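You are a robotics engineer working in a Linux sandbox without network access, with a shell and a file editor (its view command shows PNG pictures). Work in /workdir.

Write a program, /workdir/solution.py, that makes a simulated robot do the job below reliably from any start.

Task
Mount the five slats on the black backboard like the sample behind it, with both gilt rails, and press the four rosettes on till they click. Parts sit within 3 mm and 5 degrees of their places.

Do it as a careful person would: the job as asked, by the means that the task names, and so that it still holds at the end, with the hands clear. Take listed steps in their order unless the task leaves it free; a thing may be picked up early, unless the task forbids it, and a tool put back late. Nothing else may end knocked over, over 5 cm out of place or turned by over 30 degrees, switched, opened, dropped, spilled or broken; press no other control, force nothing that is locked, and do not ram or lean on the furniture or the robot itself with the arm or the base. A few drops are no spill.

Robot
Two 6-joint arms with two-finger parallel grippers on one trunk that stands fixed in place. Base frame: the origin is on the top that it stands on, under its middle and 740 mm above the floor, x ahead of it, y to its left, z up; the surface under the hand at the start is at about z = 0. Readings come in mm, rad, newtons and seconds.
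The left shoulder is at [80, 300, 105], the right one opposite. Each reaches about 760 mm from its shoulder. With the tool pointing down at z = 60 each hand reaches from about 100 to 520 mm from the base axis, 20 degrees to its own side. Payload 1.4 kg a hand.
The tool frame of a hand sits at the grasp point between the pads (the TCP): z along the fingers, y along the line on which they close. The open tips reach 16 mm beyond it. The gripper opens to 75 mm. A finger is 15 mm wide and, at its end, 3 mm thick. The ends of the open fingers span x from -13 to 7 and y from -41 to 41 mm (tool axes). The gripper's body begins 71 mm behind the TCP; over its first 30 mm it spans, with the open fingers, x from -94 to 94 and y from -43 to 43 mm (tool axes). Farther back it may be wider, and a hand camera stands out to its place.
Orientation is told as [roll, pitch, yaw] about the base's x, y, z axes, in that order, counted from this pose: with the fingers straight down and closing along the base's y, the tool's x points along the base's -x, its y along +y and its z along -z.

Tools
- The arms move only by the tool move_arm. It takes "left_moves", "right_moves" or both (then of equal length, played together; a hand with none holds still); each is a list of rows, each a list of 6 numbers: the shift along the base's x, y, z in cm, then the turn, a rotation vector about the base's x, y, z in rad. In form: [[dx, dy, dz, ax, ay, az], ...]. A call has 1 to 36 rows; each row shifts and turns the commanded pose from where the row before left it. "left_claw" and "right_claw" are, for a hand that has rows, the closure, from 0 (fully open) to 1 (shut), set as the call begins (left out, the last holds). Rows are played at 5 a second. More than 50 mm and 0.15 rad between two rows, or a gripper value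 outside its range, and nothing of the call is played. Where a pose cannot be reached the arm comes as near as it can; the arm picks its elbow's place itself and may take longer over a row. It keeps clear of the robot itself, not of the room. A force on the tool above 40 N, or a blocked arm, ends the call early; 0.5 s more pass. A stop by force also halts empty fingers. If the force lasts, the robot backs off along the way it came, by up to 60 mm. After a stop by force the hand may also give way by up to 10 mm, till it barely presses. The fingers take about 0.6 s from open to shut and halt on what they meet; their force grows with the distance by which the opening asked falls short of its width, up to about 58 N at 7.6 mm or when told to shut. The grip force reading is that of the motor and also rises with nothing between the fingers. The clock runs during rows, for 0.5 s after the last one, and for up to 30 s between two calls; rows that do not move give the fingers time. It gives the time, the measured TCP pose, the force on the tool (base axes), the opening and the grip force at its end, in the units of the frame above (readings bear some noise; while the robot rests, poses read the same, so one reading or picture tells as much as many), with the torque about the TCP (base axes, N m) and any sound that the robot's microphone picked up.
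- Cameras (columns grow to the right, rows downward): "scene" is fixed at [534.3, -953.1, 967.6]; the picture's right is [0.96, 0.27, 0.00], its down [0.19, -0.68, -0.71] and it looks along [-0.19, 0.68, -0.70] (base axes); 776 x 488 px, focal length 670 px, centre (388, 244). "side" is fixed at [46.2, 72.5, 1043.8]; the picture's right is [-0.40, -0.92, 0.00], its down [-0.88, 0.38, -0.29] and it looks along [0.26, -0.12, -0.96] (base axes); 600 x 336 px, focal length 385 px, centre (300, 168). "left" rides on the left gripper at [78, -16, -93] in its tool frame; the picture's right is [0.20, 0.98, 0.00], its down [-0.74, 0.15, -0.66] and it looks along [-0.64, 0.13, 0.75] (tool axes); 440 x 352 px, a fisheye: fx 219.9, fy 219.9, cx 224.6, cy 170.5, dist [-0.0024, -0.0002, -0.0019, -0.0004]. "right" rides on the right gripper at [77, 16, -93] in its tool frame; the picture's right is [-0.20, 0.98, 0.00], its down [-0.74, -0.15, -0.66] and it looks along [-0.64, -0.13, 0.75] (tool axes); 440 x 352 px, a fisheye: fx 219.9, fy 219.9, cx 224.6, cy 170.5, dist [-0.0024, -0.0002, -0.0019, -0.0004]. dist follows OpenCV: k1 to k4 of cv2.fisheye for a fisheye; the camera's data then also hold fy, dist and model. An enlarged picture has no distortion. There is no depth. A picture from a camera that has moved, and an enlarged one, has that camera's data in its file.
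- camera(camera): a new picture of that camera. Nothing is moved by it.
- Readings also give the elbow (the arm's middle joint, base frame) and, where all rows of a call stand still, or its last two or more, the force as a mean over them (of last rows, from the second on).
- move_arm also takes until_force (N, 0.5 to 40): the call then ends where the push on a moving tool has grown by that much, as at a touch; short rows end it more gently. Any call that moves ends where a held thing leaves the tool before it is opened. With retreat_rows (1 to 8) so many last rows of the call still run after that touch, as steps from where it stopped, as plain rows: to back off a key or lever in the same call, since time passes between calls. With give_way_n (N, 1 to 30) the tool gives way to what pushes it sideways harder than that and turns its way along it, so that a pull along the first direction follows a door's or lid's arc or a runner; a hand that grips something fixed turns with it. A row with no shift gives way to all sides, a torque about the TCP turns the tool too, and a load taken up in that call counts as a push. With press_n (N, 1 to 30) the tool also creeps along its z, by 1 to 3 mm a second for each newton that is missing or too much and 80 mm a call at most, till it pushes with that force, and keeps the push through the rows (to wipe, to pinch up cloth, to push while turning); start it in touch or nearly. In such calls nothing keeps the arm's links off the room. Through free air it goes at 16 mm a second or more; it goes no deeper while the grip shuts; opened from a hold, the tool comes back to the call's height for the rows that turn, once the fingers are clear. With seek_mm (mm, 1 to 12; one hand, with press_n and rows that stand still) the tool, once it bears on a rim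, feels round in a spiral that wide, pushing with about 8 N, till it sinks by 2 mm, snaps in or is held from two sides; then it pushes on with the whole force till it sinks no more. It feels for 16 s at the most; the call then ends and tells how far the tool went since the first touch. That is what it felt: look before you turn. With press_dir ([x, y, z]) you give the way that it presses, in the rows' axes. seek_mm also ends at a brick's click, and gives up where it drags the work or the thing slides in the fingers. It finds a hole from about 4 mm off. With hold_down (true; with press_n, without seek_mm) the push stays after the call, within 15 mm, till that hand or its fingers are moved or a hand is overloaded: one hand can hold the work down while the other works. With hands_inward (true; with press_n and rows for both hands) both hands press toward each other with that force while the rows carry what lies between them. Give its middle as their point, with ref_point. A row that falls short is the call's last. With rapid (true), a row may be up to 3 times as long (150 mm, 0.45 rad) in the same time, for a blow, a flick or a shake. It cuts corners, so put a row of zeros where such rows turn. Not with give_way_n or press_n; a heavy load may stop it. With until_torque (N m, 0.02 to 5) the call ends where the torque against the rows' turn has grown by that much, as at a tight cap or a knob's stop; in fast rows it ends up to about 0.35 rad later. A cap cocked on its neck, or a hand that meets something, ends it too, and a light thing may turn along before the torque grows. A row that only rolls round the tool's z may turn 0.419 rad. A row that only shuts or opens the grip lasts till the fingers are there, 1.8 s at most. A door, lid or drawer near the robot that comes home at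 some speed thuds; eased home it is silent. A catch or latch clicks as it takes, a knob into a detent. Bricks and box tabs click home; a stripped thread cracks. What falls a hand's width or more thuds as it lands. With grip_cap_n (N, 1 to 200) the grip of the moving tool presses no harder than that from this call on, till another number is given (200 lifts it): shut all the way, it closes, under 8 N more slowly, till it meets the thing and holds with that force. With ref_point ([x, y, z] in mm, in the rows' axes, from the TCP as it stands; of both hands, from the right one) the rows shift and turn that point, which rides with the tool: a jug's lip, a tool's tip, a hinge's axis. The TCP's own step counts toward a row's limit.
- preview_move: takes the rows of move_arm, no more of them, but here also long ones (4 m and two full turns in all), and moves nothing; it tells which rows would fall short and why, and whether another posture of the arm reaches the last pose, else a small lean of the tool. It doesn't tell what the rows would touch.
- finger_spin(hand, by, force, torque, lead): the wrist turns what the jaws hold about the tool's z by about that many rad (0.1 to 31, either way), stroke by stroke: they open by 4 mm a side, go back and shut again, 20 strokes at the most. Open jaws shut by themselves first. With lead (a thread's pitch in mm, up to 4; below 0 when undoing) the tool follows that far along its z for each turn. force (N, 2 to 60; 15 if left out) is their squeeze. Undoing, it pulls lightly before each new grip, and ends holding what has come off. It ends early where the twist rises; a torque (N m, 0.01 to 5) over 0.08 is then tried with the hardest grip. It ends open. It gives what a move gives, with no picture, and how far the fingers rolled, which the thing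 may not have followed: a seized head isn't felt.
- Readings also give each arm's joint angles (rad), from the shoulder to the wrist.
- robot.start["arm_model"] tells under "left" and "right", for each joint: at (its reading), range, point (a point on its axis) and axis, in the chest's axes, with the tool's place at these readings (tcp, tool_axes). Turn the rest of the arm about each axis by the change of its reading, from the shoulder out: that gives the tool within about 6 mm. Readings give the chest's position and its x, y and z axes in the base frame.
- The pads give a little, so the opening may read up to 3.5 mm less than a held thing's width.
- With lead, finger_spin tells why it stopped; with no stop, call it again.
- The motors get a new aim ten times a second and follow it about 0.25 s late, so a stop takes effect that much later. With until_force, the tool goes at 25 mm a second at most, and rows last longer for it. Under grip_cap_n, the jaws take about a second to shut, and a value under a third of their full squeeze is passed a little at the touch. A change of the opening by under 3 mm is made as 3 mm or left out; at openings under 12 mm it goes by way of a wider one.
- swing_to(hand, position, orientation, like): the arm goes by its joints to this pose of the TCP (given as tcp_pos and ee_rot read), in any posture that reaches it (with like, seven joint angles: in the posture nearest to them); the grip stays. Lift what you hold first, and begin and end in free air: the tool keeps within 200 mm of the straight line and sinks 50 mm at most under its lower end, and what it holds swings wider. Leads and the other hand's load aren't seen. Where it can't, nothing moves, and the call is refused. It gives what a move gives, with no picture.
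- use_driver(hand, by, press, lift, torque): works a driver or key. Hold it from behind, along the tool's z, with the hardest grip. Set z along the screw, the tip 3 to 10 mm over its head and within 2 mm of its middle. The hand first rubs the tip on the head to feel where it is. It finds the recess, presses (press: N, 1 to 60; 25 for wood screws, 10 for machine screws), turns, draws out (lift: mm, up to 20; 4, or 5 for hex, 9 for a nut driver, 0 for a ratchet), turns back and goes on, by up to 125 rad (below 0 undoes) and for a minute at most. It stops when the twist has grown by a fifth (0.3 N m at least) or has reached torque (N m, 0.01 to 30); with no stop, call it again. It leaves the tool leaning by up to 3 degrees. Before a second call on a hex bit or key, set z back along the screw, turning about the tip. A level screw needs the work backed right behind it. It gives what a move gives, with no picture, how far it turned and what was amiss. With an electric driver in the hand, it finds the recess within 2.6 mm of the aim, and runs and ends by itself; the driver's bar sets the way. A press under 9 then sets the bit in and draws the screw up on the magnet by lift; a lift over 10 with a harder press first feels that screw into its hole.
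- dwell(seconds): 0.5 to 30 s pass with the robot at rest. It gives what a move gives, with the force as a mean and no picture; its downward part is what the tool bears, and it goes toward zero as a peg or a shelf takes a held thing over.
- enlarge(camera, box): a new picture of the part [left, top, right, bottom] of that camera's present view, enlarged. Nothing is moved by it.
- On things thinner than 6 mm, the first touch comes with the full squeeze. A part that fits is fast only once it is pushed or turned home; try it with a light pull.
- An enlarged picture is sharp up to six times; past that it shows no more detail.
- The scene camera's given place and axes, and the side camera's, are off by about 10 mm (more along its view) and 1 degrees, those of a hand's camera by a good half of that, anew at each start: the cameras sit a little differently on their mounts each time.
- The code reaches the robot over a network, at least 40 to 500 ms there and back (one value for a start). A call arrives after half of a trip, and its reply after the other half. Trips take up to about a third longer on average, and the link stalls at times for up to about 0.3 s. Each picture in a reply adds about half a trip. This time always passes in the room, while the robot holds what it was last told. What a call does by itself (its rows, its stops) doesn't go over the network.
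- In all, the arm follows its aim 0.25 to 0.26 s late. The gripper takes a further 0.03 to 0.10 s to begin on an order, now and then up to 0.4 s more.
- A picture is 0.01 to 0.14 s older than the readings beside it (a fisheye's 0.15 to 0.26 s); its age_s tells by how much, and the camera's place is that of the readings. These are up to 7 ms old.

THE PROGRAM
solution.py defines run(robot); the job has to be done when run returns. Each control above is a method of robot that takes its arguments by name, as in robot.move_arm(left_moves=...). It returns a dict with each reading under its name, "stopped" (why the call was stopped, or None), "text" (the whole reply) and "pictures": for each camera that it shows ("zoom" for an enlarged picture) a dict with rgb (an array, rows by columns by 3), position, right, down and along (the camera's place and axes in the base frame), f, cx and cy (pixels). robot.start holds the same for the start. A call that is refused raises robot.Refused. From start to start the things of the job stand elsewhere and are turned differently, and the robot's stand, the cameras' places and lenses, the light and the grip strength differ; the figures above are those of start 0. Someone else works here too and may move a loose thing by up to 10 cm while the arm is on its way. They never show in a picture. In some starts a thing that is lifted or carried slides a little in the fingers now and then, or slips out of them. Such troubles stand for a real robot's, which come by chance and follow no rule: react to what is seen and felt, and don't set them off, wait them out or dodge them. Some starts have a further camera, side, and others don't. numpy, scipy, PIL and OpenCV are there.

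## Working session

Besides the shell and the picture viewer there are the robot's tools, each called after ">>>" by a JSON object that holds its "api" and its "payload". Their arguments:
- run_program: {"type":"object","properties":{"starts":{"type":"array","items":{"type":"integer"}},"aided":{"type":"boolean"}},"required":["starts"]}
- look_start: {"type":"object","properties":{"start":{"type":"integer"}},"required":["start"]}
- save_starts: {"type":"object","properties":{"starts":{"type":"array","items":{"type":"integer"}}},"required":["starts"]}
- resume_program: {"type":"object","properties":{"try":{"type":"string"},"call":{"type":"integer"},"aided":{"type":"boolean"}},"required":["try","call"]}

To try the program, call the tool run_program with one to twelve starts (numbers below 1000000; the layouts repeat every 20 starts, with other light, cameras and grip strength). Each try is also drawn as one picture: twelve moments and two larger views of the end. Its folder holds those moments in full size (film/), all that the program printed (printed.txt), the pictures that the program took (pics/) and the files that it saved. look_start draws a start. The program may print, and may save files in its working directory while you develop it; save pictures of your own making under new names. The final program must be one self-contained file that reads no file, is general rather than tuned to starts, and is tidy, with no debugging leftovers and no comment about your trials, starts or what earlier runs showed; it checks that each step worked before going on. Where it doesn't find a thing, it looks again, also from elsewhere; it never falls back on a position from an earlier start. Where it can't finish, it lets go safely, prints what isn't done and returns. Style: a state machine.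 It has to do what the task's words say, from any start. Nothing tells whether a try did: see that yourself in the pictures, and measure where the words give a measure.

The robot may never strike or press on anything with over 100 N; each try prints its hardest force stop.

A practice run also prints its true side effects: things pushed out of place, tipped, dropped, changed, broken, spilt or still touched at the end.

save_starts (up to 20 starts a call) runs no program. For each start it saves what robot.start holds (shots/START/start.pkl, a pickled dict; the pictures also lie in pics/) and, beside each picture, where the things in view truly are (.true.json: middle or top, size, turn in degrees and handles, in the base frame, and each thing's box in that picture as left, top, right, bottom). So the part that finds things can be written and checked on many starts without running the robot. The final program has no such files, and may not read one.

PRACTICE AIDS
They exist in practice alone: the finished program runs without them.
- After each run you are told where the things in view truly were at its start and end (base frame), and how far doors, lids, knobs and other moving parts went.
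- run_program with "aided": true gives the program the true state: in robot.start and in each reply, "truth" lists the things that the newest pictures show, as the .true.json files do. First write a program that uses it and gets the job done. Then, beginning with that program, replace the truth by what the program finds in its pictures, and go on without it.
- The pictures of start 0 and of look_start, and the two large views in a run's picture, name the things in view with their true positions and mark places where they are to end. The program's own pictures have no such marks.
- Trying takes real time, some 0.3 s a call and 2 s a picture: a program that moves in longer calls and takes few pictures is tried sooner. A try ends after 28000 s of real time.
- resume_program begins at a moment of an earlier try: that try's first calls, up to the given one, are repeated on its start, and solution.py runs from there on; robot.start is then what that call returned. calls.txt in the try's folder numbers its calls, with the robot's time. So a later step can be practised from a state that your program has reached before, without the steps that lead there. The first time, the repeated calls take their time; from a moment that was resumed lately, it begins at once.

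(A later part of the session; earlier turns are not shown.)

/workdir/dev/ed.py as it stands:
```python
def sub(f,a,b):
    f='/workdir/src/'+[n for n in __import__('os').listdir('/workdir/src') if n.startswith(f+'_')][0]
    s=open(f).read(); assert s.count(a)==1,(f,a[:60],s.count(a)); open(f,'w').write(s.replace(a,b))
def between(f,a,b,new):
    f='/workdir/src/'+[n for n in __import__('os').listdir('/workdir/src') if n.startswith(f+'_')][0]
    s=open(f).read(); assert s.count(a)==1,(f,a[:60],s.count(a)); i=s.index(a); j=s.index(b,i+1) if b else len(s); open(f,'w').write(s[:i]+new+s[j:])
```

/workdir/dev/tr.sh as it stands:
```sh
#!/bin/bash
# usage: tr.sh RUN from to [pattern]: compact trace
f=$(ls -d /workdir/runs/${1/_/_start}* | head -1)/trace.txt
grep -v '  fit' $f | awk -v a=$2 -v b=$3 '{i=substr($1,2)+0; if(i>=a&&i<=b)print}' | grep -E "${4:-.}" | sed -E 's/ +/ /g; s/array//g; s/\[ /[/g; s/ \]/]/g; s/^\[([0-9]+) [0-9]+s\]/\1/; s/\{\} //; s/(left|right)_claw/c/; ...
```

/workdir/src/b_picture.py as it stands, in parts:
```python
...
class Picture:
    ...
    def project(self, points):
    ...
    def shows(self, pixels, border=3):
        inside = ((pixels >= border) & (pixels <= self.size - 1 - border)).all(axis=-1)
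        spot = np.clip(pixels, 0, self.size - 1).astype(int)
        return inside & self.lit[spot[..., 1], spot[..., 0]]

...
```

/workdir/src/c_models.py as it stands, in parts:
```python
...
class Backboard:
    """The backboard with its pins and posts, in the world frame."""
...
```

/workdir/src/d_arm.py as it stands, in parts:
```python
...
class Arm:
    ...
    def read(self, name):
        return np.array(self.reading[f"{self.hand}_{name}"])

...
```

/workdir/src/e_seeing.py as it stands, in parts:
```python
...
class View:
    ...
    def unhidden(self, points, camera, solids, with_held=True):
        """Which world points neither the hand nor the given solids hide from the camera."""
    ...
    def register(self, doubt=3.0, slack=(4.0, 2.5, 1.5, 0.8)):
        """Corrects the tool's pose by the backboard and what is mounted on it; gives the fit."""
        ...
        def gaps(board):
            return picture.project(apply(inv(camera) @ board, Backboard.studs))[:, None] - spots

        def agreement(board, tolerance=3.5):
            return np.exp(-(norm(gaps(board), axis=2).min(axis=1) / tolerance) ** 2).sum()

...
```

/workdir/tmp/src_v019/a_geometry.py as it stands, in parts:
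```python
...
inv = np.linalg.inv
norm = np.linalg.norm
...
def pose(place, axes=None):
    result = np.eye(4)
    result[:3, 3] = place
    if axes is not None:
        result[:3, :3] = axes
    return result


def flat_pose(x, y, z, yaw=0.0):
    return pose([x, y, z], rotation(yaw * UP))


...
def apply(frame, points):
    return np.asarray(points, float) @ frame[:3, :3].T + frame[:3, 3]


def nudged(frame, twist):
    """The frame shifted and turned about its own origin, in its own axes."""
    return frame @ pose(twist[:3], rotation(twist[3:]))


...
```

View /workdir/tmp/a.png

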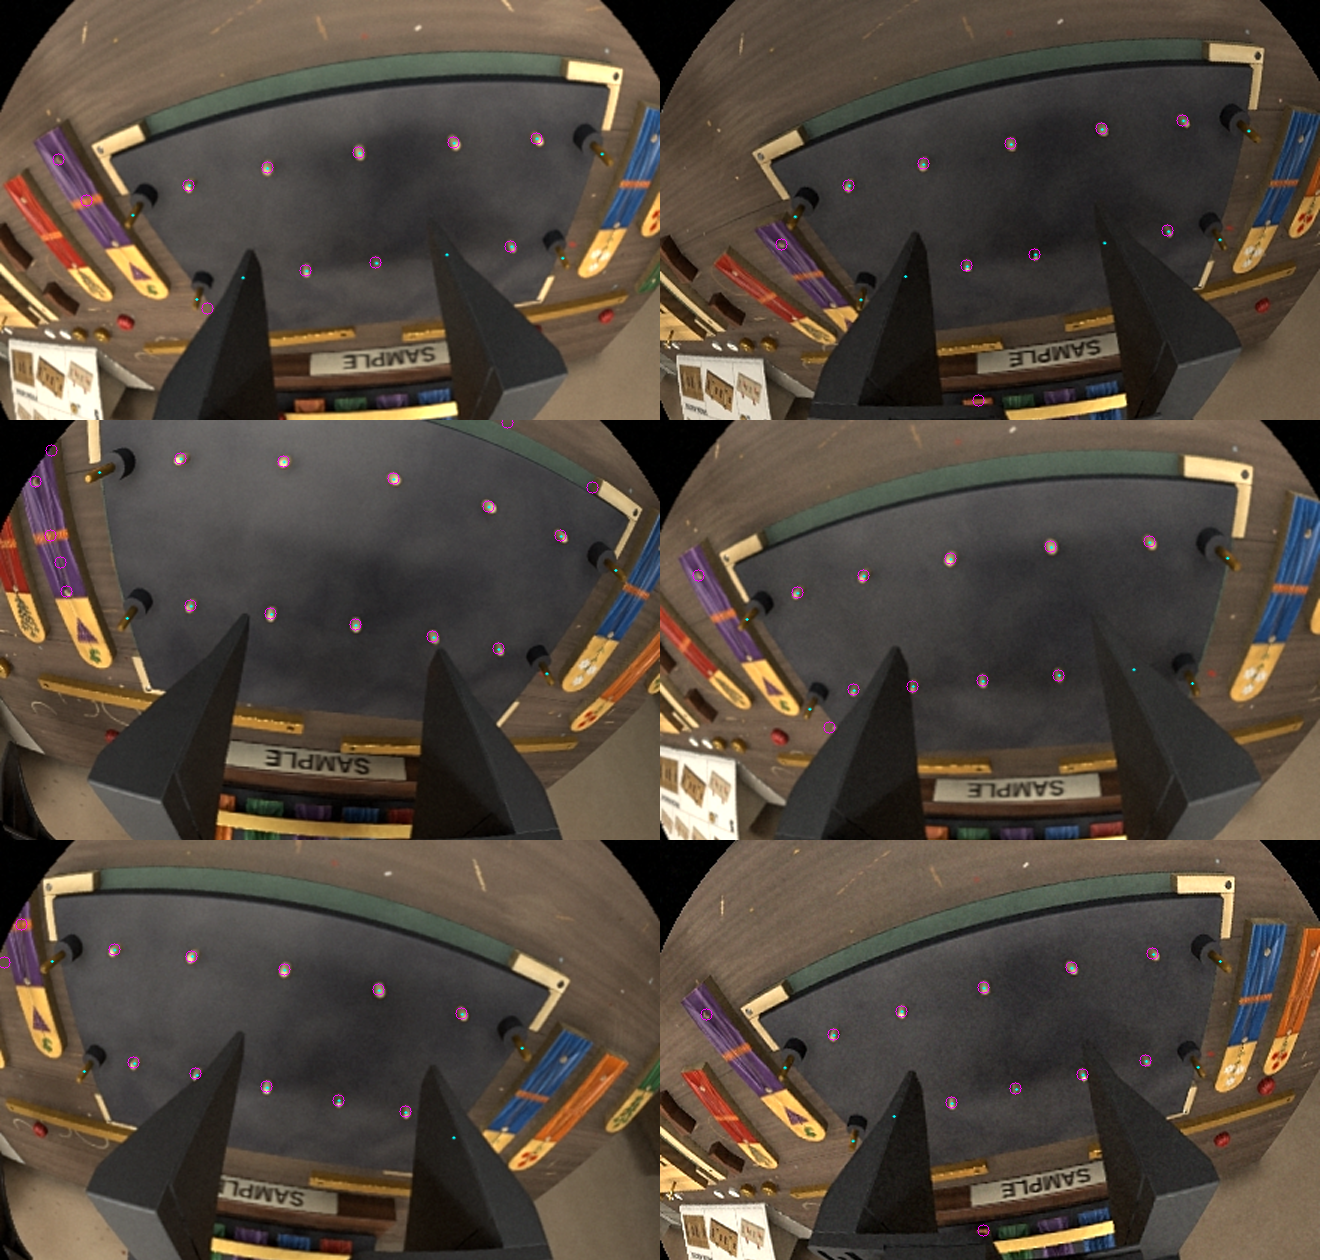

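```bash
cd /workdir && cat > tmp/e5.py <<'E'
exec(open('dev/ed.py').read())
between('e','''        def refined(board):''','''    def read_sample''','''        def merit(board):
            """Pins that are there count for a placing of the board, pins that should show against it."""
            pins = apply(board, Backboard.studs[:len(Backboard.pins)])
            due = picture.shows(picture.project(apply(inv(camera), pins))) & self.unhidden(pins, camera, [])
            return 2 * agreement(board) - due.sum()

        def refined(board):
            twist, doubt = np.zeros(6), np.array([15, 15, 10, 0.06, 0.06, 0.1])
            for gate in (14, 9, 5):
                apart = norm(gaps(nudged(board, twist)), axis=2)
                near = np.flatnonzero(apart.min(axis=1) < gate)
                pairs = near, apart[near].argmin(axis=1)
                twist = least_squares(lambda x: np.r_[gaps(nudged(board, x))[pairs].ravel(), x / doubt],
                                      twist, loss="soft_l1", max_nfev=10).x
            return nudged(board, twist)

        guesses = [pose(place) @ flat_pose(0, 0, 0, yaw) @ pose(-pin) for place in places
                   for pin in Backboard.studs[:len(Backboard.pins)] for yaw in (-0.08, 0.0, 0.08)]
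        guesses = [board for board in guesses if norm(board[:3, 3]) < reach]
        if not guesses:
            return False
        guesses.sort(key=lambda board: -agreement(board, 10))
        board = max(map(refined, guesses[:12]), key=agreement)
        neighbours = [refined(board @ pose([0, step, 0])) for step in (54, -54) if reach > 54]
        board, *others = sorted([board] + neighbours, key=merit, reverse=True)
        if agreement(board) < 4.5 or (others and merit(board) < max(merit(others[0]) + 1.5, 5.0)):
            return False
        self.tool = inv(board) @ self.tool
        return self.register(doubt=10.0)

''')
E
python tmp/e5.py; sed -i 's/src=src.replace("        if agreement(board) < (max(".*/src=src.replace("        if agreement(board) < 4.5","        DBG.append((round(merit(board),1),round(merit(others[0]),1)));DBG2.append((board,spots))\\n        if agreement(board) < 4.5")/; s/^ims=ims\[:6\].*/sys.exit()/' tmp/bs.py; python tmp/bs.py; W=190 dev/tr.sh 020_189 358 408 | grep -v -E 'CHOOSE|mv . (7|5|3) ' | cut -c1-170 | head -40
```

```text
018_start1 [('l', True, 10.0, 6.3), ('r', True, 9.9, 7.0)]
018_start3 [('l', True, 9.9, 6.9), ('r', True, 7.9, 5.0)]
019_start11 [('l', True, 9.9, 6.9), ('r', True, 7.9, 4.9)]
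019_start13 [('l', True, 12.2, 5.0), ('r', True, 12.8, 6.3)]
019_start15 [('l', True, 10.9, 5.0), ('r', True, 13.5, 7.1)]
019_start2 [('l', True, 10.0, 8.3), ('r', True, 12.8, 8.7)]
019_start7 [('l', True, 12.4, 4.9), ('r', True, 12.8, 6.0)]
019_start8 [('l', True, 13.9, 7.0), ('r', True, 10.0, 7.0)]
020_start100 [('l', True, 9.8, 7.7), ('r', True, 8.9, 5.9)]
020_start124 [('l', True, 10.9, 7.9), ('r', True, 9.7, 4.9)]
020_start145 [('l', True, 9.9, 8.3), ('r', True, 7.9, 5.0)]
020_start166 [('l', True, 12.9, 7.9), ('l', True, 8.9, 5.9), ('l', True, 13.4, 7.0), ('l', True, 11.8, 5.0)]
020_start189 [('l', True, 11.9, 8.0), ('r', True, 14.8, 8.0)]
020_start212 [('l', True, 14.7, 7.9), ('r', True, 11.8, 6.0)]
358 measure rosette [-47.5 -147.2 44.2 -0.0 0. -1.4] d [-0.0 0.7 0.2 -0.0 0. -1.4] paint 98 sup [92, 87, 93]
358 note rosette SEATED
358 plan rosette ('right', 'pick', ([320.5, -231.8 , 17.2]), ([60., 37., 0.]), 'to', ([195., 0., 0., 0., 0., 15.]), ([75., 37., -0.]), False, 5.4)
358 APPROACH rosette
359 mv r 21 {'c': 0.5} [608.9, -150.3, 39.0] w 34.9 F [3.4, 1.1, 0.4] 
361 measure rosette None d None paint None sup [45, 35, 13, 45, 36, 20]
361 SEARCH rosette
362 find rosette [324.1 -229.2 0. 0. 0. 0.] likeness=72
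362 plan rosette ('right', 'pick', ([319.3, -237.4, 17.2]), ([60., 37., 0.]), 'to', ([195., 0., 0., 0., 0., 15.]), ([75., 37., -0.]), False, 3.8)
362 APPROACH rosette
363 mv r 10 [443.1, -154.2, 79.2] w 34.9 F [0.6, -0.1, -1.2] 
364 mv r 11 {'c': 0.5} [612.1, -154.8, 57.0] w 34.9 F [3.7, 0.7, 0.4] 
366 measure rosette None d None paint None sup [11, 13, 7, 48, 46, 49]
366 SEARCH rosette
367 find rosette [329.0 -227.4 0. 0. 0. 0.] likeness=53
368 mv r 10 [433.5, -162.4, 71.0] w 34.9 F [1.1, -0.5, -0.8] 
370 mv r 19 {'c': 0.0} [510.2, -207.0, 101.0] w 74.9 F None right hand out of reach, approached as far as the arm can: row 15 (row 15: joint 4 at its end (1 is at the sho
371 find rosette [329.0 -227.4 0. 0. 0. 0.] likeness=53
373 mv r 6 {'c': 0.0} [439.1, -210.9, 123.1] w 74.9 F [-3.6, -0.4, -1.7] 
374 find rosette [329.0 -227.4 0. 0. 0. 0.] likeness=53
375 mv r 13 {'c': 0.0} [469.2, 10.0, 104.7] w 74.9 F [1.8, 1.0, 0.7] 
376 find rosette [329.0 -227.4 0. 0. 0. 0.] likeness=53
377 mv r 6 [438.2, 8.5, 105.7] w 74.9 F [1.3, 0.2, -0.1] 
378 mv r 14 {'c': 0.0} [325.6, -201.6, 101.2] w 74.9 F [2.1, 1.1, 0.6] 
379 find rosette [329.0 -227.4 0. 0. 0. 0.] likeness=53
380 mv r 13 {'c': 0.0} [299.4, 7.7, 115.5] w 74.9 F [-2.5, -3.1, -1.7] 
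381 find rosette [329.0 -227.4 0. 0. 0. 0.] likeness=53
382 mv r 14 [299.6, -320.7, 102.3] w 74.9 F [2.4, 0.5, 1.0] 
383 mv l 16 {'c': 0.0} [417.3, 196.0, 102.3] w 74.9 F [-2.7, 0.7, -1.0] 
384 find rosette [329.0 -227.4 0. 0. 0. 0.] likeness=53
385 mv l 13 [297.0, 505.8, 104.3] w 74.9 F [-0.4, 0.0, -0.4] 
386 mv r 10 {'c': 0.0} [210.0, -226.5, 105.9] w 74.9 F [1.7, -0.1, 0.2] 
387 find rosette [329.0 -227.4 0. 0. 0. 0.] likeness=53
389 mv l 17 {'c': 0.0} [294.4, 152.5, 108.0] w 74.9 F [-1.5, 1.3, -0.9] 
390 find rosette [329.0 -227.4 0. 0. 0. 0.] likeness=53
391 mv l 14 [298.4, 506.2, 104.6] w 74.9 F [-1.0, -0.8, -0.7] 
392 mv r 18 {'c': 0.0} [196.9, 19.5, 112.3] w 74.9 F [-1.0, -2.3, -1.1] 
393 find rosette [329.0 -227.4 0. 0. 0. 0.] likeness=53
394 mv r 15 [302.9, -319.3, 104.2] w 74.9 F [-3.3, 0.4, -1.5] 
395 mv l 18 {'c': 0.0} [178.2, 135.0, 113.7] w 74.9 F [0.2, 0.6, -0.0] 
```

```bash
cd /workdir && ls && wc -l src/*.py && cat dev/build.sh && cat dev/sum.sh dev/tr.sh && ls runs | tail -20
```

```text
__pycache__
dev
pics
runs
shots
solution.py
src
start0
tmp
  133 src/a_geometry.py
  189 src/b_picture.py
  275 src/c_models.py
  241 src/d_arm.py
  308 src/e_seeing.py
  132 src/f_planning.py
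  405 src/g_job.py
 1683 total
#!/bin/bash
# usage: build.sh [final | 'extra python']
cd /workdir
if [ "$1" = final ]; then cat src/[a-g]_*.py > solution.py; else cat src/[a-g]_*.py dev/hooks.py > solution.py; printf '%s\n' "$1" >> solution.py; fi
python -m py_compile solution.py && wc -l solution.py
#!/bin/bash
# usage: sum.sh RUN : one line per transfer
f=$(ls -d /workdir/runs/${1/_/_start}* | head -1)/trace.txt
python - $f <<'P'
import sys,re
out=[];cur=''
for l in open(sys.argv[1]):
    m=re.match(r'\[(\d+) (\d+)s\] (.*)',l.rstrip())
    if not m: out.append(l.rstrip()); continue
    i,t,s=m.groups(); s=re.sub(r'\s+',' ',s.replace('array','')).strip()
    w=s.split(' ')[0]
    if w=='CHOOSE':
        out.append(cur);cur=f'{i}'
    elif w=='plan':
        n=re.findall(r'-?\d+\.?\d*',s)
        name=s.split(' ')[1]
        cur+=f' {name} NONE' if 'None' in s else f" {name} {'L' if 'left' in s else 'R'}({float(n[0]):.0f},{float(n[1]):.0f} y{float(n[3]):.0f} l{float(n[4]):.0f})->({float(n[6]):.0f},{float(n[7]):.0f} y{float(n[12]):.0f}){'' if 'True' in s else '~'} c{n[-1]}:"
    elif w.isupper(): cur+=' '+{'APPROACH':'Ap','GRASP':'G','CARRY':'C','ALIGN':'Al','LOWER':'Lo','PRESS':'Pr','RELEASE':'Re'}.get(w,w)
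    elif w=='note': cur+='!' if 'SEATED' in s else ''
    elif w=='find': cur+=' f'+s.split('=')[-1]
    elif w=='measure' and 'None' in s: cur+='?'
    elif w=='register' and 'False' in s: cur+='r'
    elif w=='board' and 'False' in s: cur+=' B?'
    elif w=='sample': cur+=' '+s[7:].replace("'",'')
    elif w=='misses': cur+='.'
    elif w=='mv':
        h=re.findall(r'heard: ([a-z, ]+)',s)
        if h: cur+='<'+h[0].strip()+'>'
        if re.search('stopped|reach|short',s) and 'sank' not in s: cur+='{'+s[s.rfind(']')+1:][:90]+'}' if 'first touch' not in s else '{'+s[s.find('first touch')+12:][:110]+'}'
    elif w=='Traceback': out.append(s)
out.append(cur+f' end {t}s');print('\n'.join(o for o in out if o))
P
#!/bin/bash
# usage: tr.sh RUN from to [pattern]: compact trace
f=$(ls -d /workdir/runs/${1/_/_start}* | head -1)/trace.txt
grep -v '  fit' $f | awk -v a=$2 -v b=$3 '{i=substr($1,2)+0; if(i>=a&&i<=b)print}' | grep -E "${4:-.}" | sed -E 's/ +/ /g; s/array//g; s/\[ /[/g; s/ \]/]/g; s/^\[([0-9]+) [0-9]+s\]/\1/; s/\{\} //; s/(left|right)_claw/c/; s/([0-9]\.[0-9])[0-9]+/\1/g; s/stops so far.*N//' | cut -c1-${W:-170}
012_start17
013_start17
014_start17
015_start17
016_start17
017_start17
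018_start1
018_start3
019_start11
019_start13
019_start15
019_start2
019_start7
019_start8
020_start100
020_start124
020_start145
020_start166
020_start189
020_start212
```

```bash
cd /workdir && cat src/a_geometry.py src/b_picture.py src/c_models.py
```

```text
"""Mounts five slats and two rails on the backboard like the sample, and presses four rosettes on.

The arms' own readings are too coarse for the pins, so every step is steered by the hand cameras:
each arm is first calibrated on the backboard's pins, and each part is measured where it lies, in
the fingers and on its seat. Lengths are in millimetres. The world frame lies on the table under
the middle of the pins, with x toward the sample and z up.
"""

import copy
import itertools
import re
from collections import Counter
from dataclasses import dataclass, field, replace
from enum import Enum, auto

import cv2
import numpy as np
from scipy.optimize import least_squares, linear_sum_assignment
from scipy.spatial import ConvexHull
from scipy.spatial.transform import Rotation

# ----------------------------------------------------------------------------
# Rigid poses (4 x 4 matrices) and convex bodies
# ----------------------------------------------------------------------------

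UP = np.array([0.0, 0.0, 1.0])
TOOL_DOWN = np.diag([-1.0, 1.0, -1.0])
inv = np.linalg.inv
norm = np.linalg.norm


def unit(vectors):
    return vectors / (norm(vectors, axis=-1, keepdims=True) + 1e-12)


def rotation(vector):
    return cv2.Rodrigues(np.array(vector, float))[0]


def rotation_vector(frame):
    return Rotation.from_matrix(frame[:3, :3]).as_rotvec()


def pose(place, axes=None):
    result = np.eye(4)
    result[:3, 3] = place
    if axes is not None:
        result[:3, :3] = axes
    return result


def flat_pose(x, y, z, yaw=0.0):
    return pose([x, y, z], rotation(yaw * UP))


def tool_pose(place, yaw=0.0, lean=0.0, roll=0.0):
    """Fingers down, facing along yaw, leaning forward by lean and sideways by roll."""
    return pose(place, Rotation.from_euler("xyz", [roll, -lean, yaw]).as_matrix() @ TOOL_DOWN)


def tool_angles(frame):
    """Yaw, lean and roll, as tool_pose takes them."""
    roll, pitch, yaw = Rotation.from_matrix(frame[:3, :3] @ TOOL_DOWN).as_euler("xyz")
    return np.array([yaw, -pitch, roll])


def apply(frame, points):
    return np.asarray(points, float) @ frame[:3, :3].T + frame[:3, 3]


def nudged(frame, twist):
    """The frame shifted and turned about its own origin, in its own axes."""
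    return frame @ pose(twist[:3], rotation(twist[3:]))


def twist_between(start, end):
    """The twist with which nudged(start, twist) is end."""
    step = inv(start) @ end
    return np.r_[step[:3, 3], rotation_vector(step)]


def raised(frame, height):
    return pose(height * UP) @ frame


def yaw_of(frame):
    return np.arctan2(frame[1, 0], frame[0, 0])


def tilt_of(frame):
    return np.arccos(np.clip(frame[2, 2], -1.0, 1.0))


def wrapped(angle):
    return (angle + np.pi) % (2 * np.pi) - np.pi


def grid(*axes):
    return np.array(list(itertools.product(*axes)), float)


def ring(radius, height, count=8):
    angle = np.arange(count) * 2 * np.pi / count
    return np.c_[radius * np.cos(angle), radius * np.sin(angle), np.full(count, height)]


class Solid:
    """A convex body: the hull of the given groups of corners."""

    def __init__(self, *corners):
        self.corners = np.vstack(corners)
        self.hull = ConvexHull(self.corners)
        self.planes = np.unique(self.hull.equations.round(4), axis=0)

    def skin(self, spacing=6.0):
        """Points along the body's edges."""
        edges = {tuple(sorted(pair)) for face in self.hull.simplices for pair in itertools.combinations(face, 2)}
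        ends = self.corners[np.array(list(edges))]
        points = np.vstack([np.linspace(a, b, int(norm(b - a) / spacing) + 2) for a, b in ends])
        return np.unique(points.round(1), axis=0)

    def distance(self, points):
        """How far outside the points lie, at the least; negative inside."""
        return (points @ self.planes[:, :3].T + self.planes[:, 3]).max(axis=1)

    def hides(self, eye, points, margin):
        """Which of the points the body, grown by margin, hides from the eye."""
        start = self.planes[:, :3] @ eye + self.planes[:, 3] - margin
        slope = (points - eye) @ self.planes[:, :3].T
        crossing = -start / np.where(np.abs(slope) < 1e-9, 1e-9, slope)
        enters = np.where(slope < 0, crossing, 0.0).max(axis=1)
        leaves = np.where(slope >= 0, crossing, 1.0).min(axis=1)
        return enters < leaves


# ----------------------------------------------------------------------------
# Pictures, and fitting outlines to their edges
# ----------------------------------------------------------------------------

class Picture:
    """One picture with its lens. Points are given in the camera's own axes."""

    def __init__(self, data, gains=1.0):
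        self.rgb = (np.asarray(data["rgb"]) * gains).astype(np.float32)
        self.focal = np.array([data["f"], data.get("fy", data["f"])], float)
        self.centre = np.array([data["cx"], data["cy"]], float) - 0.5
        self.fisheye = data.get("dist")
        axes = np.array([data["right"], data["down"], data["along"]], float).T
        self.told_pose = pose(data["position"], Rotation.from_matrix(axes).as_matrix())
        self.size = np.array(self.rgb.shape[1::-1])
        self.smooth = cv2.GaussianBlur(self.rgb, (0, 0), 0.6 if self.fisheye is not None else 0.9)
        lit = (self.rgb.max(axis=2) > 3).astype(np.uint8)
        self.lit = cv2.erode(cv2.dilate(lit, np.ones((7, 7))), np.ones((15, 15))) > 0

    def with_colours(self, smooth):
        picture = copy.copy(self)
        picture.smooth = smooth.astype(np.float32)
        return picture

    def project(self, points):
        if self.fisheye is None:
            return self.centre + self.focal * points[..., :2] / np.maximum(points[..., 2:], 1e-3)
        radius = norm(points[..., :2], axis=-1, keepdims=True) + 1e-9
        angle = np.arctan2(radius, points[..., 2:])
        bent = angle * (1 + sum(k * angle ** (2 * n + 2) for n, k in enumerate(self.fisheye)))
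        bent = np.where(angle < 1.4, bent, 10.0)
        return self.centre + self.focal * bent * points[..., :2] / radius

    def rays(self, pixels):
        plane = (np.asarray(pixels, float) - self.centre) / self.focal
        if self.fisheye is None:
            return unit(np.c_[plane, np.ones(len(plane))])
        bent = angle = norm(plane, axis=1) + 1e-9
        for _ in range(4):
            angle = bent / (1 + sum(k * angle ** (2 * n + 2) for n, k in enumerate(self.fisheye)))
        return np.c_[plane * (np.sin(angle) / bent)[:, None], np.cos(angle)]

    def shows(self, pixels, border=3):
        inside = ((pixels >= border) & (pixels <= self.size - 1 - border)).all(axis=-1)
        spot = np.clip(pixels, 0, self.size - 1).astype(int)
        return inside & self.lit[spot[..., 1], spot[..., 0]]

    def colours(self, pixels):
        """Colours at a two-dimensional array of pixel places."""
        return cv2.remap(self.smooth, pixels.astype(np.float32), None, cv2.INTER_LINEAR,
                         borderMode=cv2.BORDER_REPLICATE)


@dataclass
class Outline:
    """Points on a body's edges. Seen from the eye, the edge runs counterclockwise round the
    side on which the channel, a mix of red, green, blue and perhaps gildedness, is the higher."""

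    points: np.ndarray
    tangents: np.ndarray
    channels: np.ndarray
    weights: np.ndarray

    @staticmethod
    def of(points, tangents, channel, weight=1.0):
        count = len(points)
        return Outline(np.asarray(points, float), np.broadcast_to(tangents, (count, 3)),
                       np.broadcast_to(np.r_[channel, 0][:4], (count, 4)), np.full(count, weight))

    @staticmethod
    def joined(outlines):
        return Outline(*(np.concatenate(column) for column in zip(*(vars(o).values() for o in outlines))))

    def only(self, chosen):
        return Outline(*(column[chosen] for column in vars(self).values()))

    def moved(self, frame):
        return Outline(apply(frame, self.points), self.tangents @ frame[:3, :3].T, self.channels, self.weights)


def line_outline(start, end, count, channel, weight=1.0):
    start, end = np.array(start, float), np.array(end, float)
    share = (np.arange(count)[:, None] + 0.5) / count
    return Outline.of(start + share * (end - start), unit(end - start), channel, weight)


def arc_outline(centre, radius, first, last, count, channel, weight=1.0):
    angle = first + (np.arange(count) + 0.5) / count * (last - first)
    spoke = np.c_[np.cos(angle), np.sin(angle), np.zeros(count)]
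    return Outline.of(centre + radius * spoke, np.sign(last - first) * np.cross(UP, spoke), channel, weight)


def turned_outline(foot, profile, eye, count, channel, weight=1.0):
    """Silhouette of an upright turned shape; profile lists (radius, height)."""
    radius, height = np.array(profile, float).T
    sight = unit(foot + UP * height.mean() - eye)
    across = unit(np.cross(sight, UP) + 1e-9)
    angle = (np.arange(count)[:, None] + 0.5) / count * 2 * np.pi
    normal = np.cos(angle) * across + np.sin(angle) * np.cross(sight, across)
    level = (np.outer(norm(normal[:, :2], axis=1), radius) + np.outer(normal[:, 2], height)).argmax(axis=1)
    points = foot + unit(normal * [1, 1, 0]) * radius[level, None] + np.outer(height[level], UP)
    widest = height[radius == radius.max()]
    for side, rise in itertools.product((1, -1), np.arange(widest.min() + 2, widest.max(), 3.0)):
        points = np.vstack([points, foot + side * radius.max() * across + rise * UP])
        normal = np.vstack([normal, side * across])
    return Outline.of(points, np.cross(normal, sight), channel, weight)


@dataclass
class Fit:
    """A body's pose in a camera's axes, and how well the picture bears it out."""

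    pose: np.ndarray
    support: float
    count: int


def gildedness(colours):
    """A measure that is the same for lit and for shaded gold, and zero for other colours."""
    red, green, blue = np.moveaxis(colours, -1, 0)
    return np.clip(np.min([green - 1.3 * blue, 2 * green - 1.1 * red, 2 * red - 1.8 * green], axis=0), 0, 25)


def edge_normals(picture, outline):
    along = unit(picture.project(outline.points + 0.05 * outline.tangents) - picture.project(outline.points))
    return np.c_[-along[:, 1], along[:, 0]]


def find_edges(picture, outline, reach):
    """Looks for the outline's edges within reach (pixels) across it.
    Gives its normals, the edge pixels, which were found and which were in view."""
    pixels, normals = picture.project(outline.points), edge_normals(picture, outline)
    along = np.c_[normals[:, 1], -normals[:, 0]]
    steps = np.arange(-round(2 * reach) - 4, round(2 * reach) + 5) * 0.5
    track = pixels[:, None] + steps[None, :, None] * normals[:, None]
    colours = sum(picture.colours(track + s * along[:, None]) for s in (-0.7, 0.7)) / 2
    gilded = gildedness(colours)
    level = np.einsum("nsc,nc->ns", np.dstack([colours, gilded]), outline.channels)
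    fall, steps = level[:, :-4] - level[:, 4:], steps[2:-2]
    peak = np.zeros(fall.shape, bool)
    peak[:, 1:-1] = (fall[:, 1:-1] >= fall[:, :-2]) & (fall[:, 1:-1] > fall[:, 2:])
    best = (fall * peak * np.exp(-0.5 * (steps / reach) ** 2)).argmax(axis=1)
    rows = np.arange(len(best))
    strength = fall[rows, best] * peak[rows, best]
    mass = np.clip(fall - 0.65 * strength[:, None], 0, None) * (np.abs(steps - steps[best, None]) < 1.6)
    offset = (mass * steps).sum(axis=1) / (mass.sum(axis=1) + 1e-9)
    gold_on_gold = (outline.channels[:, 3] > 0) & (gilded[:, -4:].mean(axis=1) > 12)
    in_view = picture.shows(pixels) & (outline.points[:, 2] > 5) & ~gold_on_gold
    return normals, pixels + offset[:, None] * normals, in_view & (strength > 3.0), in_view


def fit_outline(pictures, outline_for, guess, spread, slack=(5.0, 3.0, 1.5, 0.8), anchor=None):
    """Fits a body's pose in the axes of the camera that took the pictures.

    outline_for(pose) gives the body's visible outline in its own frame. spread is the
    doubt in the anchor (the guess, unless given) along and about the body's axes.
    slack lists, round by round, how many millimetres the edges are looked for."""
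    current, anchor = guess, guess if anchor is None else anchor
    prior = np.diag(np.asarray(spread, float) ** -2)
    for millimetres in slack:
        outline = outline_for(current)
        if len(outline.points) < 6:
            return Fit(current, 0.0, 0)
        placed, matches, shown = outline.moved(current), [], []
        for picture in pictures:
            scale = picture.focal[0] / np.median(norm(placed.points, axis=1))
            reach = float(np.clip(millimetres * scale, 2.0, 30.0))
            normals, edges, found, in_view = find_edges(picture, placed, reach)
            grain = max(1.0, 0.2 * scale)
            matches.append((picture, outline.only(found), normals[found], edges[found], reach, grain))
            shown.append(max(in_view.sum(), 1))
        for tightness in (0.6, 0.35, 0.2):
            information, pull, hits = prior.copy(), prior @ twist_between(current, anchor), []
            for picture, part, normals, edges, reach, grain in matches:
                points = apply(current, part.points)
                pixels = picture.project(points)
                slope = np.stack([((picture.project(points + 0.01 * axis) - pixels) * normals).sum(axis=1) * 100
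                                  for axis in current[:3, :3].T], axis=1)
                jacobian = np.c_[slope, np.cross(part.points, slope)]
                miss = ((edges - pixels) * normals).sum(axis=1)
                weight = part.weights / (1 + (miss / max(0.6 * grain, tightness * reach)) ** 2) ** 2
                weight /= max(grain, reach / 4) ** 2
                information += jacobian.T @ (weight[:, None] * jacobian)
                pull += jacobian.T @ (weight * miss)
                hits.append((np.abs(miss) < max(1.0, 0.4 * reach)).sum())
            current = nudged(current, np.linalg.solve(information, pull))
    return Fit(current, np.average(np.divide(hits, shown), weights=np.minimum(shown, 25)), sum(hits))


# ----------------------------------------------------------------------------
# Colours and shapes of the parts, the backboard, the sample and the hand
# ----------------------------------------------------------------------------

WARM = np.array([1.0, 0.0, -0.9])
RUDDY = np.array([1.0, -1.35, 0.0])
BRIGHT = np.array([0.4, 0.4, 0.2])
GILT = np.r_[0.15 * WARM, 1.0]
WARM_GREY = np.array([1.06, 1.0, 0.96])

# Hue and its tolerance in degrees, and the saturation from which on a colour counts.
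PAINTS = {"red": (5, 10, 0.48), "orange": (22, 6, 0.55), "gold": (36, 9, 0.47),
          "green": (120, 35, 0.25), "blue": (216, 20, 0.3), "purple": (288, 40, 0.19)}

BOARD_FACE = 20.0
THICKNESS = 12.0
HOLE_RADIUS = 3.65


def paint_share(colours, paint):
    """How well each of a two-dimensional array of colours matches a paint, from 0 to 1."""
    hue, saturation, value = np.moveaxis(cv2.cvtColor(colours.astype(np.float32), cv2.COLOR_RGB2HSV), -1, 0)
    middle, tolerance, least = PAINTS[paint]
    off = ((hue - middle + 180) % 360 - 180) / tolerance
    return np.exp(-off ** 4) * np.clip((saturation - least) / 0.08 + 0.5, 0, 1) * np.clip(value / 12 - 1, 0, 1)


@dataclass
class Patch:
    """A rounded rectangle of paint along a part's middle line."""

    paint: str
    start: float
    end: float
    width: float
    rounding: float = 0.0
    weight: float = 1.0

    def distance(self, points):
        corner = np.array([self.end - self.start, self.width]) / 2 - self.rounding
        beyond = np.abs(points[..., :2] - [(self.start + self.end) / 2, 0]) - corner
        return norm(np.maximum(beyond, 0), axis=-1) + np.minimum(beyond.max(axis=-1), 0) - self.rounding


@dataclass(eq=False)
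class Grasp:
    """The tool's pose in a part's frame, and how awkward it is."""

    pose: np.ndarray
    cost: float

    @staticmethod
    def at(place, yaw, lean, cost=0.0):
        """A grasp with the middle of the pads' ends on the place; the angles are in degrees."""
        return Grasp(tool_pose(place, *np.radians([yaw, lean])) @ pose(-Gripper.pad), cost + abs(lean) / 10)


class Gripper:
    """The hand's shape in the tool frame."""

    full_opening = 75.0
    pad = np.array([-1.0, 0.0, 11.0])
    # A finger's sections: z, far x, near x and thickness.
    sections = [(16.0, -5.3, 4.5, 2.7), (10.0, -13.0, 4.5, 3.8), (-11.0, -31.5, 4.5, 7.6),
                (-30.0, -48.0, 4.5, 15.6), (-45.0, -73.0, 4.5, 22.0), (-60.0, -90.0, 8.0, 23.0)]
    body = Solid(grid([-94, 8], [-43, 43], [-90, -60]), grid([-94, -60], [-17, 17], [-110]))
    roll_axis = np.array([-44.5, 0.0, 0.0])
    wrist = Solid(ring(32, -90) + roll_axis, ring(42, -270) + roll_axis)

    @classmethod
    def fingers(cls, opening, first=0, last=6):
        return [Solid(*(grid([far, near], side * (opening / 2 + np.array([0, thick])), [z])
                        for z, far, near, thick in cls.sections[first:last])) for side in (1, -1)]

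    @classmethod
    def motor(cls, roll):
        """The wrist's motor, which does not roll with the hand."""
        return Solid(grid([-99, 30], [-30, 30], [-196, -138]) @ rotation(roll * UP) + cls.roll_axis)

    @classmethod
    def outline(cls, opening):
        outlines = []
        for side in (1, -1):
            outer = [[near, side * (opening / 2 + thick), z] for z, _, near, thick in cls.sections[:5]]
            inner = [[far, side * (opening / 2 + max(-z, 0) / 16), z] for z, far, _, _ in cls.sections[:4]]
            corners = np.array((inner[::-1] + outer)[::-side])
            outlines += [line_outline(a, b, int(norm(b - a) / 2.5), -BRIGHT) for a, b in zip(corners, corners[1:])]
        return Outline.joined(outlines)


class Slat:
    """Frame: underneath, midway between the holes, x toward the gilt head."""

    width = 40.0
    height = THICKNESS
    paint_height = THICKNESS
    least_support = 0.6
    doubt_in_fingers = (4, 2, 2.5, 0.04, 0.06, 0.05)
    foot = -72.5
    hem = 52.5
    holes = grid([-47.5, 47.5], [0], [0])
    pressed = False
    plunge = 9.0
    details = []
    turns = (0.0,)
    yaws = np.radians(np.arange(0, 360, 6))
    # Lanes between the pins, and crosswise in front of the board, where a slat changes ends.
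    stops = ([flat_pose(0, y, BOARD_FACE) for y in (27, -27, 81, -81)]
             + [flat_pose(-128, y, 0, yaw) for y in (40, -40) for yaw in (np.pi / 2, -np.pi / 2)])
    lengths = {"red": 186.0, "blue": 197.0, "purple": 206.0, "green": 197.0, "orange": 186.0}
    channels = {"red": RUDDY, "blue": (-1.0, 0.0, 1.0), "purple": (1.0, -2.0, 1.0),
                "green": (-1.0, 1.5, -0.5), "orange": RUDDY}
    grasps = [Grasp.at([x, 0, 7.5], yaw, lean, cost=abs(x - 12) / 10)
              for x, yaw, lean in grid([12, -10, 30, 45, 60, 80], [0, 180], [0, 10, 20, -10])]

    def __init__(self, colour):
        self.name = f"{colour} slat"
        head, half, robe = self.foot + self.lengths[colour], self.width / 2, np.array(self.channels[colour])
        neck = head - half
        self.patches = [Patch(colour, self.foot, self.hem, self.width, weight=0.7),
                        Patch("gold", self.hem, head, self.width, rounding=10.0, weight=0.3)]
        self.robe = Outline.joined([
            line_outline([self.foot + 2, -half, 0], [self.hem - 2, -half, 0], 26, robe, 0.5),
            line_outline([self.hem - 2, half, 0], [self.foot + 2, half, 0], 26, robe, 0.5),
            line_outline([self.foot, half - 2, 0], [self.foot, 2 - half, 0], 10, robe, 0.7),
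            line_outline([self.hem, 6, 0], [self.hem, half - 2, 0], 5, [0, -1, 0]),
            line_outline([self.hem, 2 - half, 0], [self.hem, -6, 0], 5, [0, -1, 0]),
            arc_outline(self.holes[0], HOLE_RADIUS, 2 * np.pi, 0, 14, robe),
            arc_outline(self.holes[1], HOLE_RADIUS, 1.8 * np.pi, 0.2 * np.pi, 12, robe)])
        self.head = Outline.joined([
            line_outline([self.hem + 3, -half, 0], [neck, -half, 0], 5, WARM, 0.3),
            line_outline([neck, half, 0], [self.hem + 3, half, 0], 5, WARM, 0.3),
            arc_outline([neck, 0, 0], half, -np.pi / 2, np.pi / 2, 14, WARM, 0.5)])
        plan = np.vstack([ring(half, 0) + [neck, 0, 0], grid([self.foot], [-half, half], [0])])
        self.solid = Solid(plan, plan + self.height * UP)

    def outline(self, eye):
        side_shows = (np.cross(self.head.tangents, UP) * (eye - self.head.points)).sum(axis=1) > 0
        return Outline.joined([self.robe, self.head.only(~side_shows)]).moved(pose(self.height * UP))


class Rail:
    """Frame: underneath, midway between the holes, x along the rail."""

    name = "gilt rail"
    length = 320.0
    width = 16.0
    height = THICKNESS
    paint_height = 7.0
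    least_support = 0.6
    # Only one end shows while it is held, which tells little of its height and slant.
    doubt_in_fingers = (4, 2, 0.3, 0.002, 0.002, 0.05)
    holes = grid([-148, 148], [0], [0])
    pressed = False
    plunge = 21.0
    details = [ring(14, THICKNESS) + hole for hole in holes]
    turns = (0.0, np.pi)
    stops = [flat_pose(x, y, 0, np.pi / 2) for x, y in ((190, 120), (190, -120), (-120, 0))]
    yaws = np.radians(np.arange(0, 180, 3))
    patches = [Patch("gold", -length / 2, length / 2, width)]
    solid = Solid(grid([-length / 2, length / 2], [-width / 2, width / 2], [0, height]))
    # The camera sees the nearer hole only from a grasp close to it.
    grasps = [Grasp.at([-end * x, 0, 8.0], 90 - 90 * end, lean, cost=abs(x - 80) / 10 + 10 * (x < 60))
              for x, end, lean in grid([80, 68, 95, 40, 0], [1, -1], [0, 10, 20])]

    def outline(self, eye):
        top = self.height * UP
        corners = np.array([[-1, -1, 0], [1, -1, 0], [1, 1, 0], [-1, 1, 0]]) * [self.length / 2, self.width / 2, 0]
        outlines = [arc_outline(hole + top, HOLE_RADIUS, 2 * np.pi, 0, 14, WARM, 0.3) for hole in self.holes]
        for start, end in zip(corners, np.roll(corners, -1, axis=0)):
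            count = 70 if norm(end - start) > self.width else 6
            level = 0.0 if np.cross(end - start, UP) @ (eye - start) > 0 else top
            outlines.append(line_outline(start + level, end + level, count, GILT, 0.5))
        return Outline.joined(outlines)


class Rosette:
    """Frame: underneath its middle, x toward one of its twelve ribs."""

    name = "rosette"
    width = 24.0
    height = 16.5
    paint_height = 7.0
    least_support = 0.5
    doubt_in_fingers = (4, 2, 2.5, 0.04, 0.06, 0.05)
    pressed = True
    plunge = 9.0
    details = [np.vstack([ring(13, 0), ring(13, 10)])]
    holes = np.zeros((1, 3))
    turns = tuple(np.radians(np.arange(0, 360, 15)))
    yaws = (0.0,)
    stops = [flat_pose(x, y, 0) for x, y in ((110, 235), (110, -235), (170, 260), (170, -260), (195, 0))]
    patches = [Patch("red", -11.5, 11.5, 23.0, rounding=11.5, weight=1.0)]
    profile = np.array([(12.9, 0.0), (12.9, 2.8), (12.9, 5.6), (12.9, 8.3), (11.2, 10.5), (7.8, 13.1),
                        (5.2, 13.2), (3.4, 15.9), (1.0, height)])
    solid = Solid(ring(12.0, 0.0, 12), ring(12.0, 9.0, 12), ring(4.5, height, 12))
    grasps = [Grasp.at(apply(flat_pose(0, 0, 8.3 + abs(lean) / 50, np.radians(yaw)), [-lean / 18, 0, 0]), yaw, lean)
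              for yaw, lean in grid(np.arange(0, 360, 15), [0, 10, 20, 30, 37, 44, -10, -20])]

    def __init__(self):
        level = np.arange(0, len(self.profile) - 0.9, 0.125)
        radius, height = (np.interp(level, range(len(self.profile)), column) for column in self.profile.T)
        spokes = ring(1.0, 0.0, 240)
        ribbed = spokes * (0.91 + 0.09 * np.abs(np.arange(240) % 20 / 10 - 1) ** 1.4)[:, None]
        self.surface = (radius[:, None, None] * ribbed + height[:, None, None] * UP).reshape(-1, 3)

    def outline(self, eye, count=120):
        """The silhouette: the outermost surface point in each direction round the line of sight."""
        sight = unit(UP * self.height / 2 - eye)
        across = unit(np.cross(sight, UP) + 1e-9)
        along = np.cross(across, sight)
        offsets = self.surface - eye
        flat = (offsets @ across + 1j * (offsets @ along)) / (offsets @ sight)
        sector = np.round(np.angle(flat) / (2 * np.pi) * count).astype(int) % count
        order = np.lexsort((np.abs(flat), sector))
        rim = order[np.r_[np.diff(sector[order]) > 0, True]]
        way = np.roll(flat[rim], -1) - np.roll(flat[rim], 1)
        return Outline.of(self.surface[rim], unit(np.outer(way.real, across) + np.outer(way.imag, along)), RUDDY, 0.5)


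class Backboard:
    """The backboard with its pins and posts, in the world frame."""

    face = BOARD_FACE
    pin_height = 9.0
    post_height = 33.0
    rows = (-47.5, 47.5)
    columns = (108.0, 54.0, 0.0, -54.0, -108.0)
    pins = grid(rows, columns, [face])
    posts = grid(rows, [148.0, -148.0], [face])
    slab = Solid(grid([-82, 149], [-165, 165], [2, face]))
    brackets = [Solid(grid(xs, ys, [0, 18]))
                for xs, ys in itertools.product([(-97, -47), (114, 164)], [(130, 179.5), (-130, -179.5)])]
    pin = Solid(ring(3.0, 0.0, 4), ring(3.0, pin_height, 4))
    post = Solid(ring(3.0, 0.0, 4), ring(3.0, post_height, 4))
    collar = Solid(ring(9.0, 0.0), ring(9.0, THICKNESS))
    studs = np.vstack([pins + UP * pin_height / 2, posts + UP * (THICKNESS + post_height) / 2])

    @classmethod
    def solids(cls):
        return ([(solid, np.eye(4)) for solid in [cls.slab] + cls.brackets] + [(cls.pin, pose(foot)) for foot in cls.pins]
                + [(solid, pose(foot)) for foot in cls.posts for solid in (cls.post, cls.collar)])

    @classmethod
    def outline(cls, eye):
        pin = [(2.9, 0.0), (2.9, cls.pin_height - 2.5), (1.8, cls.pin_height)]
        post = [(2.9, THICKNESS), (2.9, cls.post_height - 2.5), (1.8, cls.post_height)]
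        return Outline.joined([turned_outline(foot, pin, eye, 14, WARM) for foot in cls.pins]
                              + [turned_outline(foot, post, eye, 10, WARM, 0.6) for foot in cls.posts])

    @classmethod
    def slat_seats(cls):
        return [flat_pose(0, y, cls.face) for y in cls.columns]

    @classmethod
    def rail_seats(cls):
        return [flat_pose(x, 0, cls.face + THICKNESS, np.pi / 2) for x in cls.rows]

    @classmethod
    def rosette_seats(cls):
        return [pose(foot + 2 * THICKNESS * UP) for foot in cls.posts]


class Sample:
    """The finished piece on its stand. Frame: on the table under the middle of the stand's front."""

    # The sample's own backboard frame, and roughly where the stand is looked for.
    board = pose([69.5, 0.0, 116.0], rotation([0, -np.radians(65), 0])) @ pose(-Backboard.face * UP)
    behind_board = pose([243.0, 0.0, 0.0])
    stand = Solid(grid([0, 169], [-180, 180], [0, 30]))
    panel = Solid(apply(board, Backboard.slab.corners))
    prop = Solid(grid([45, 155], [-125, 125], [30]), grid([155], [-125, 125], [240]))
    wall = Solid(grid([202, 230], [-600, 600], [0, 400]))
```

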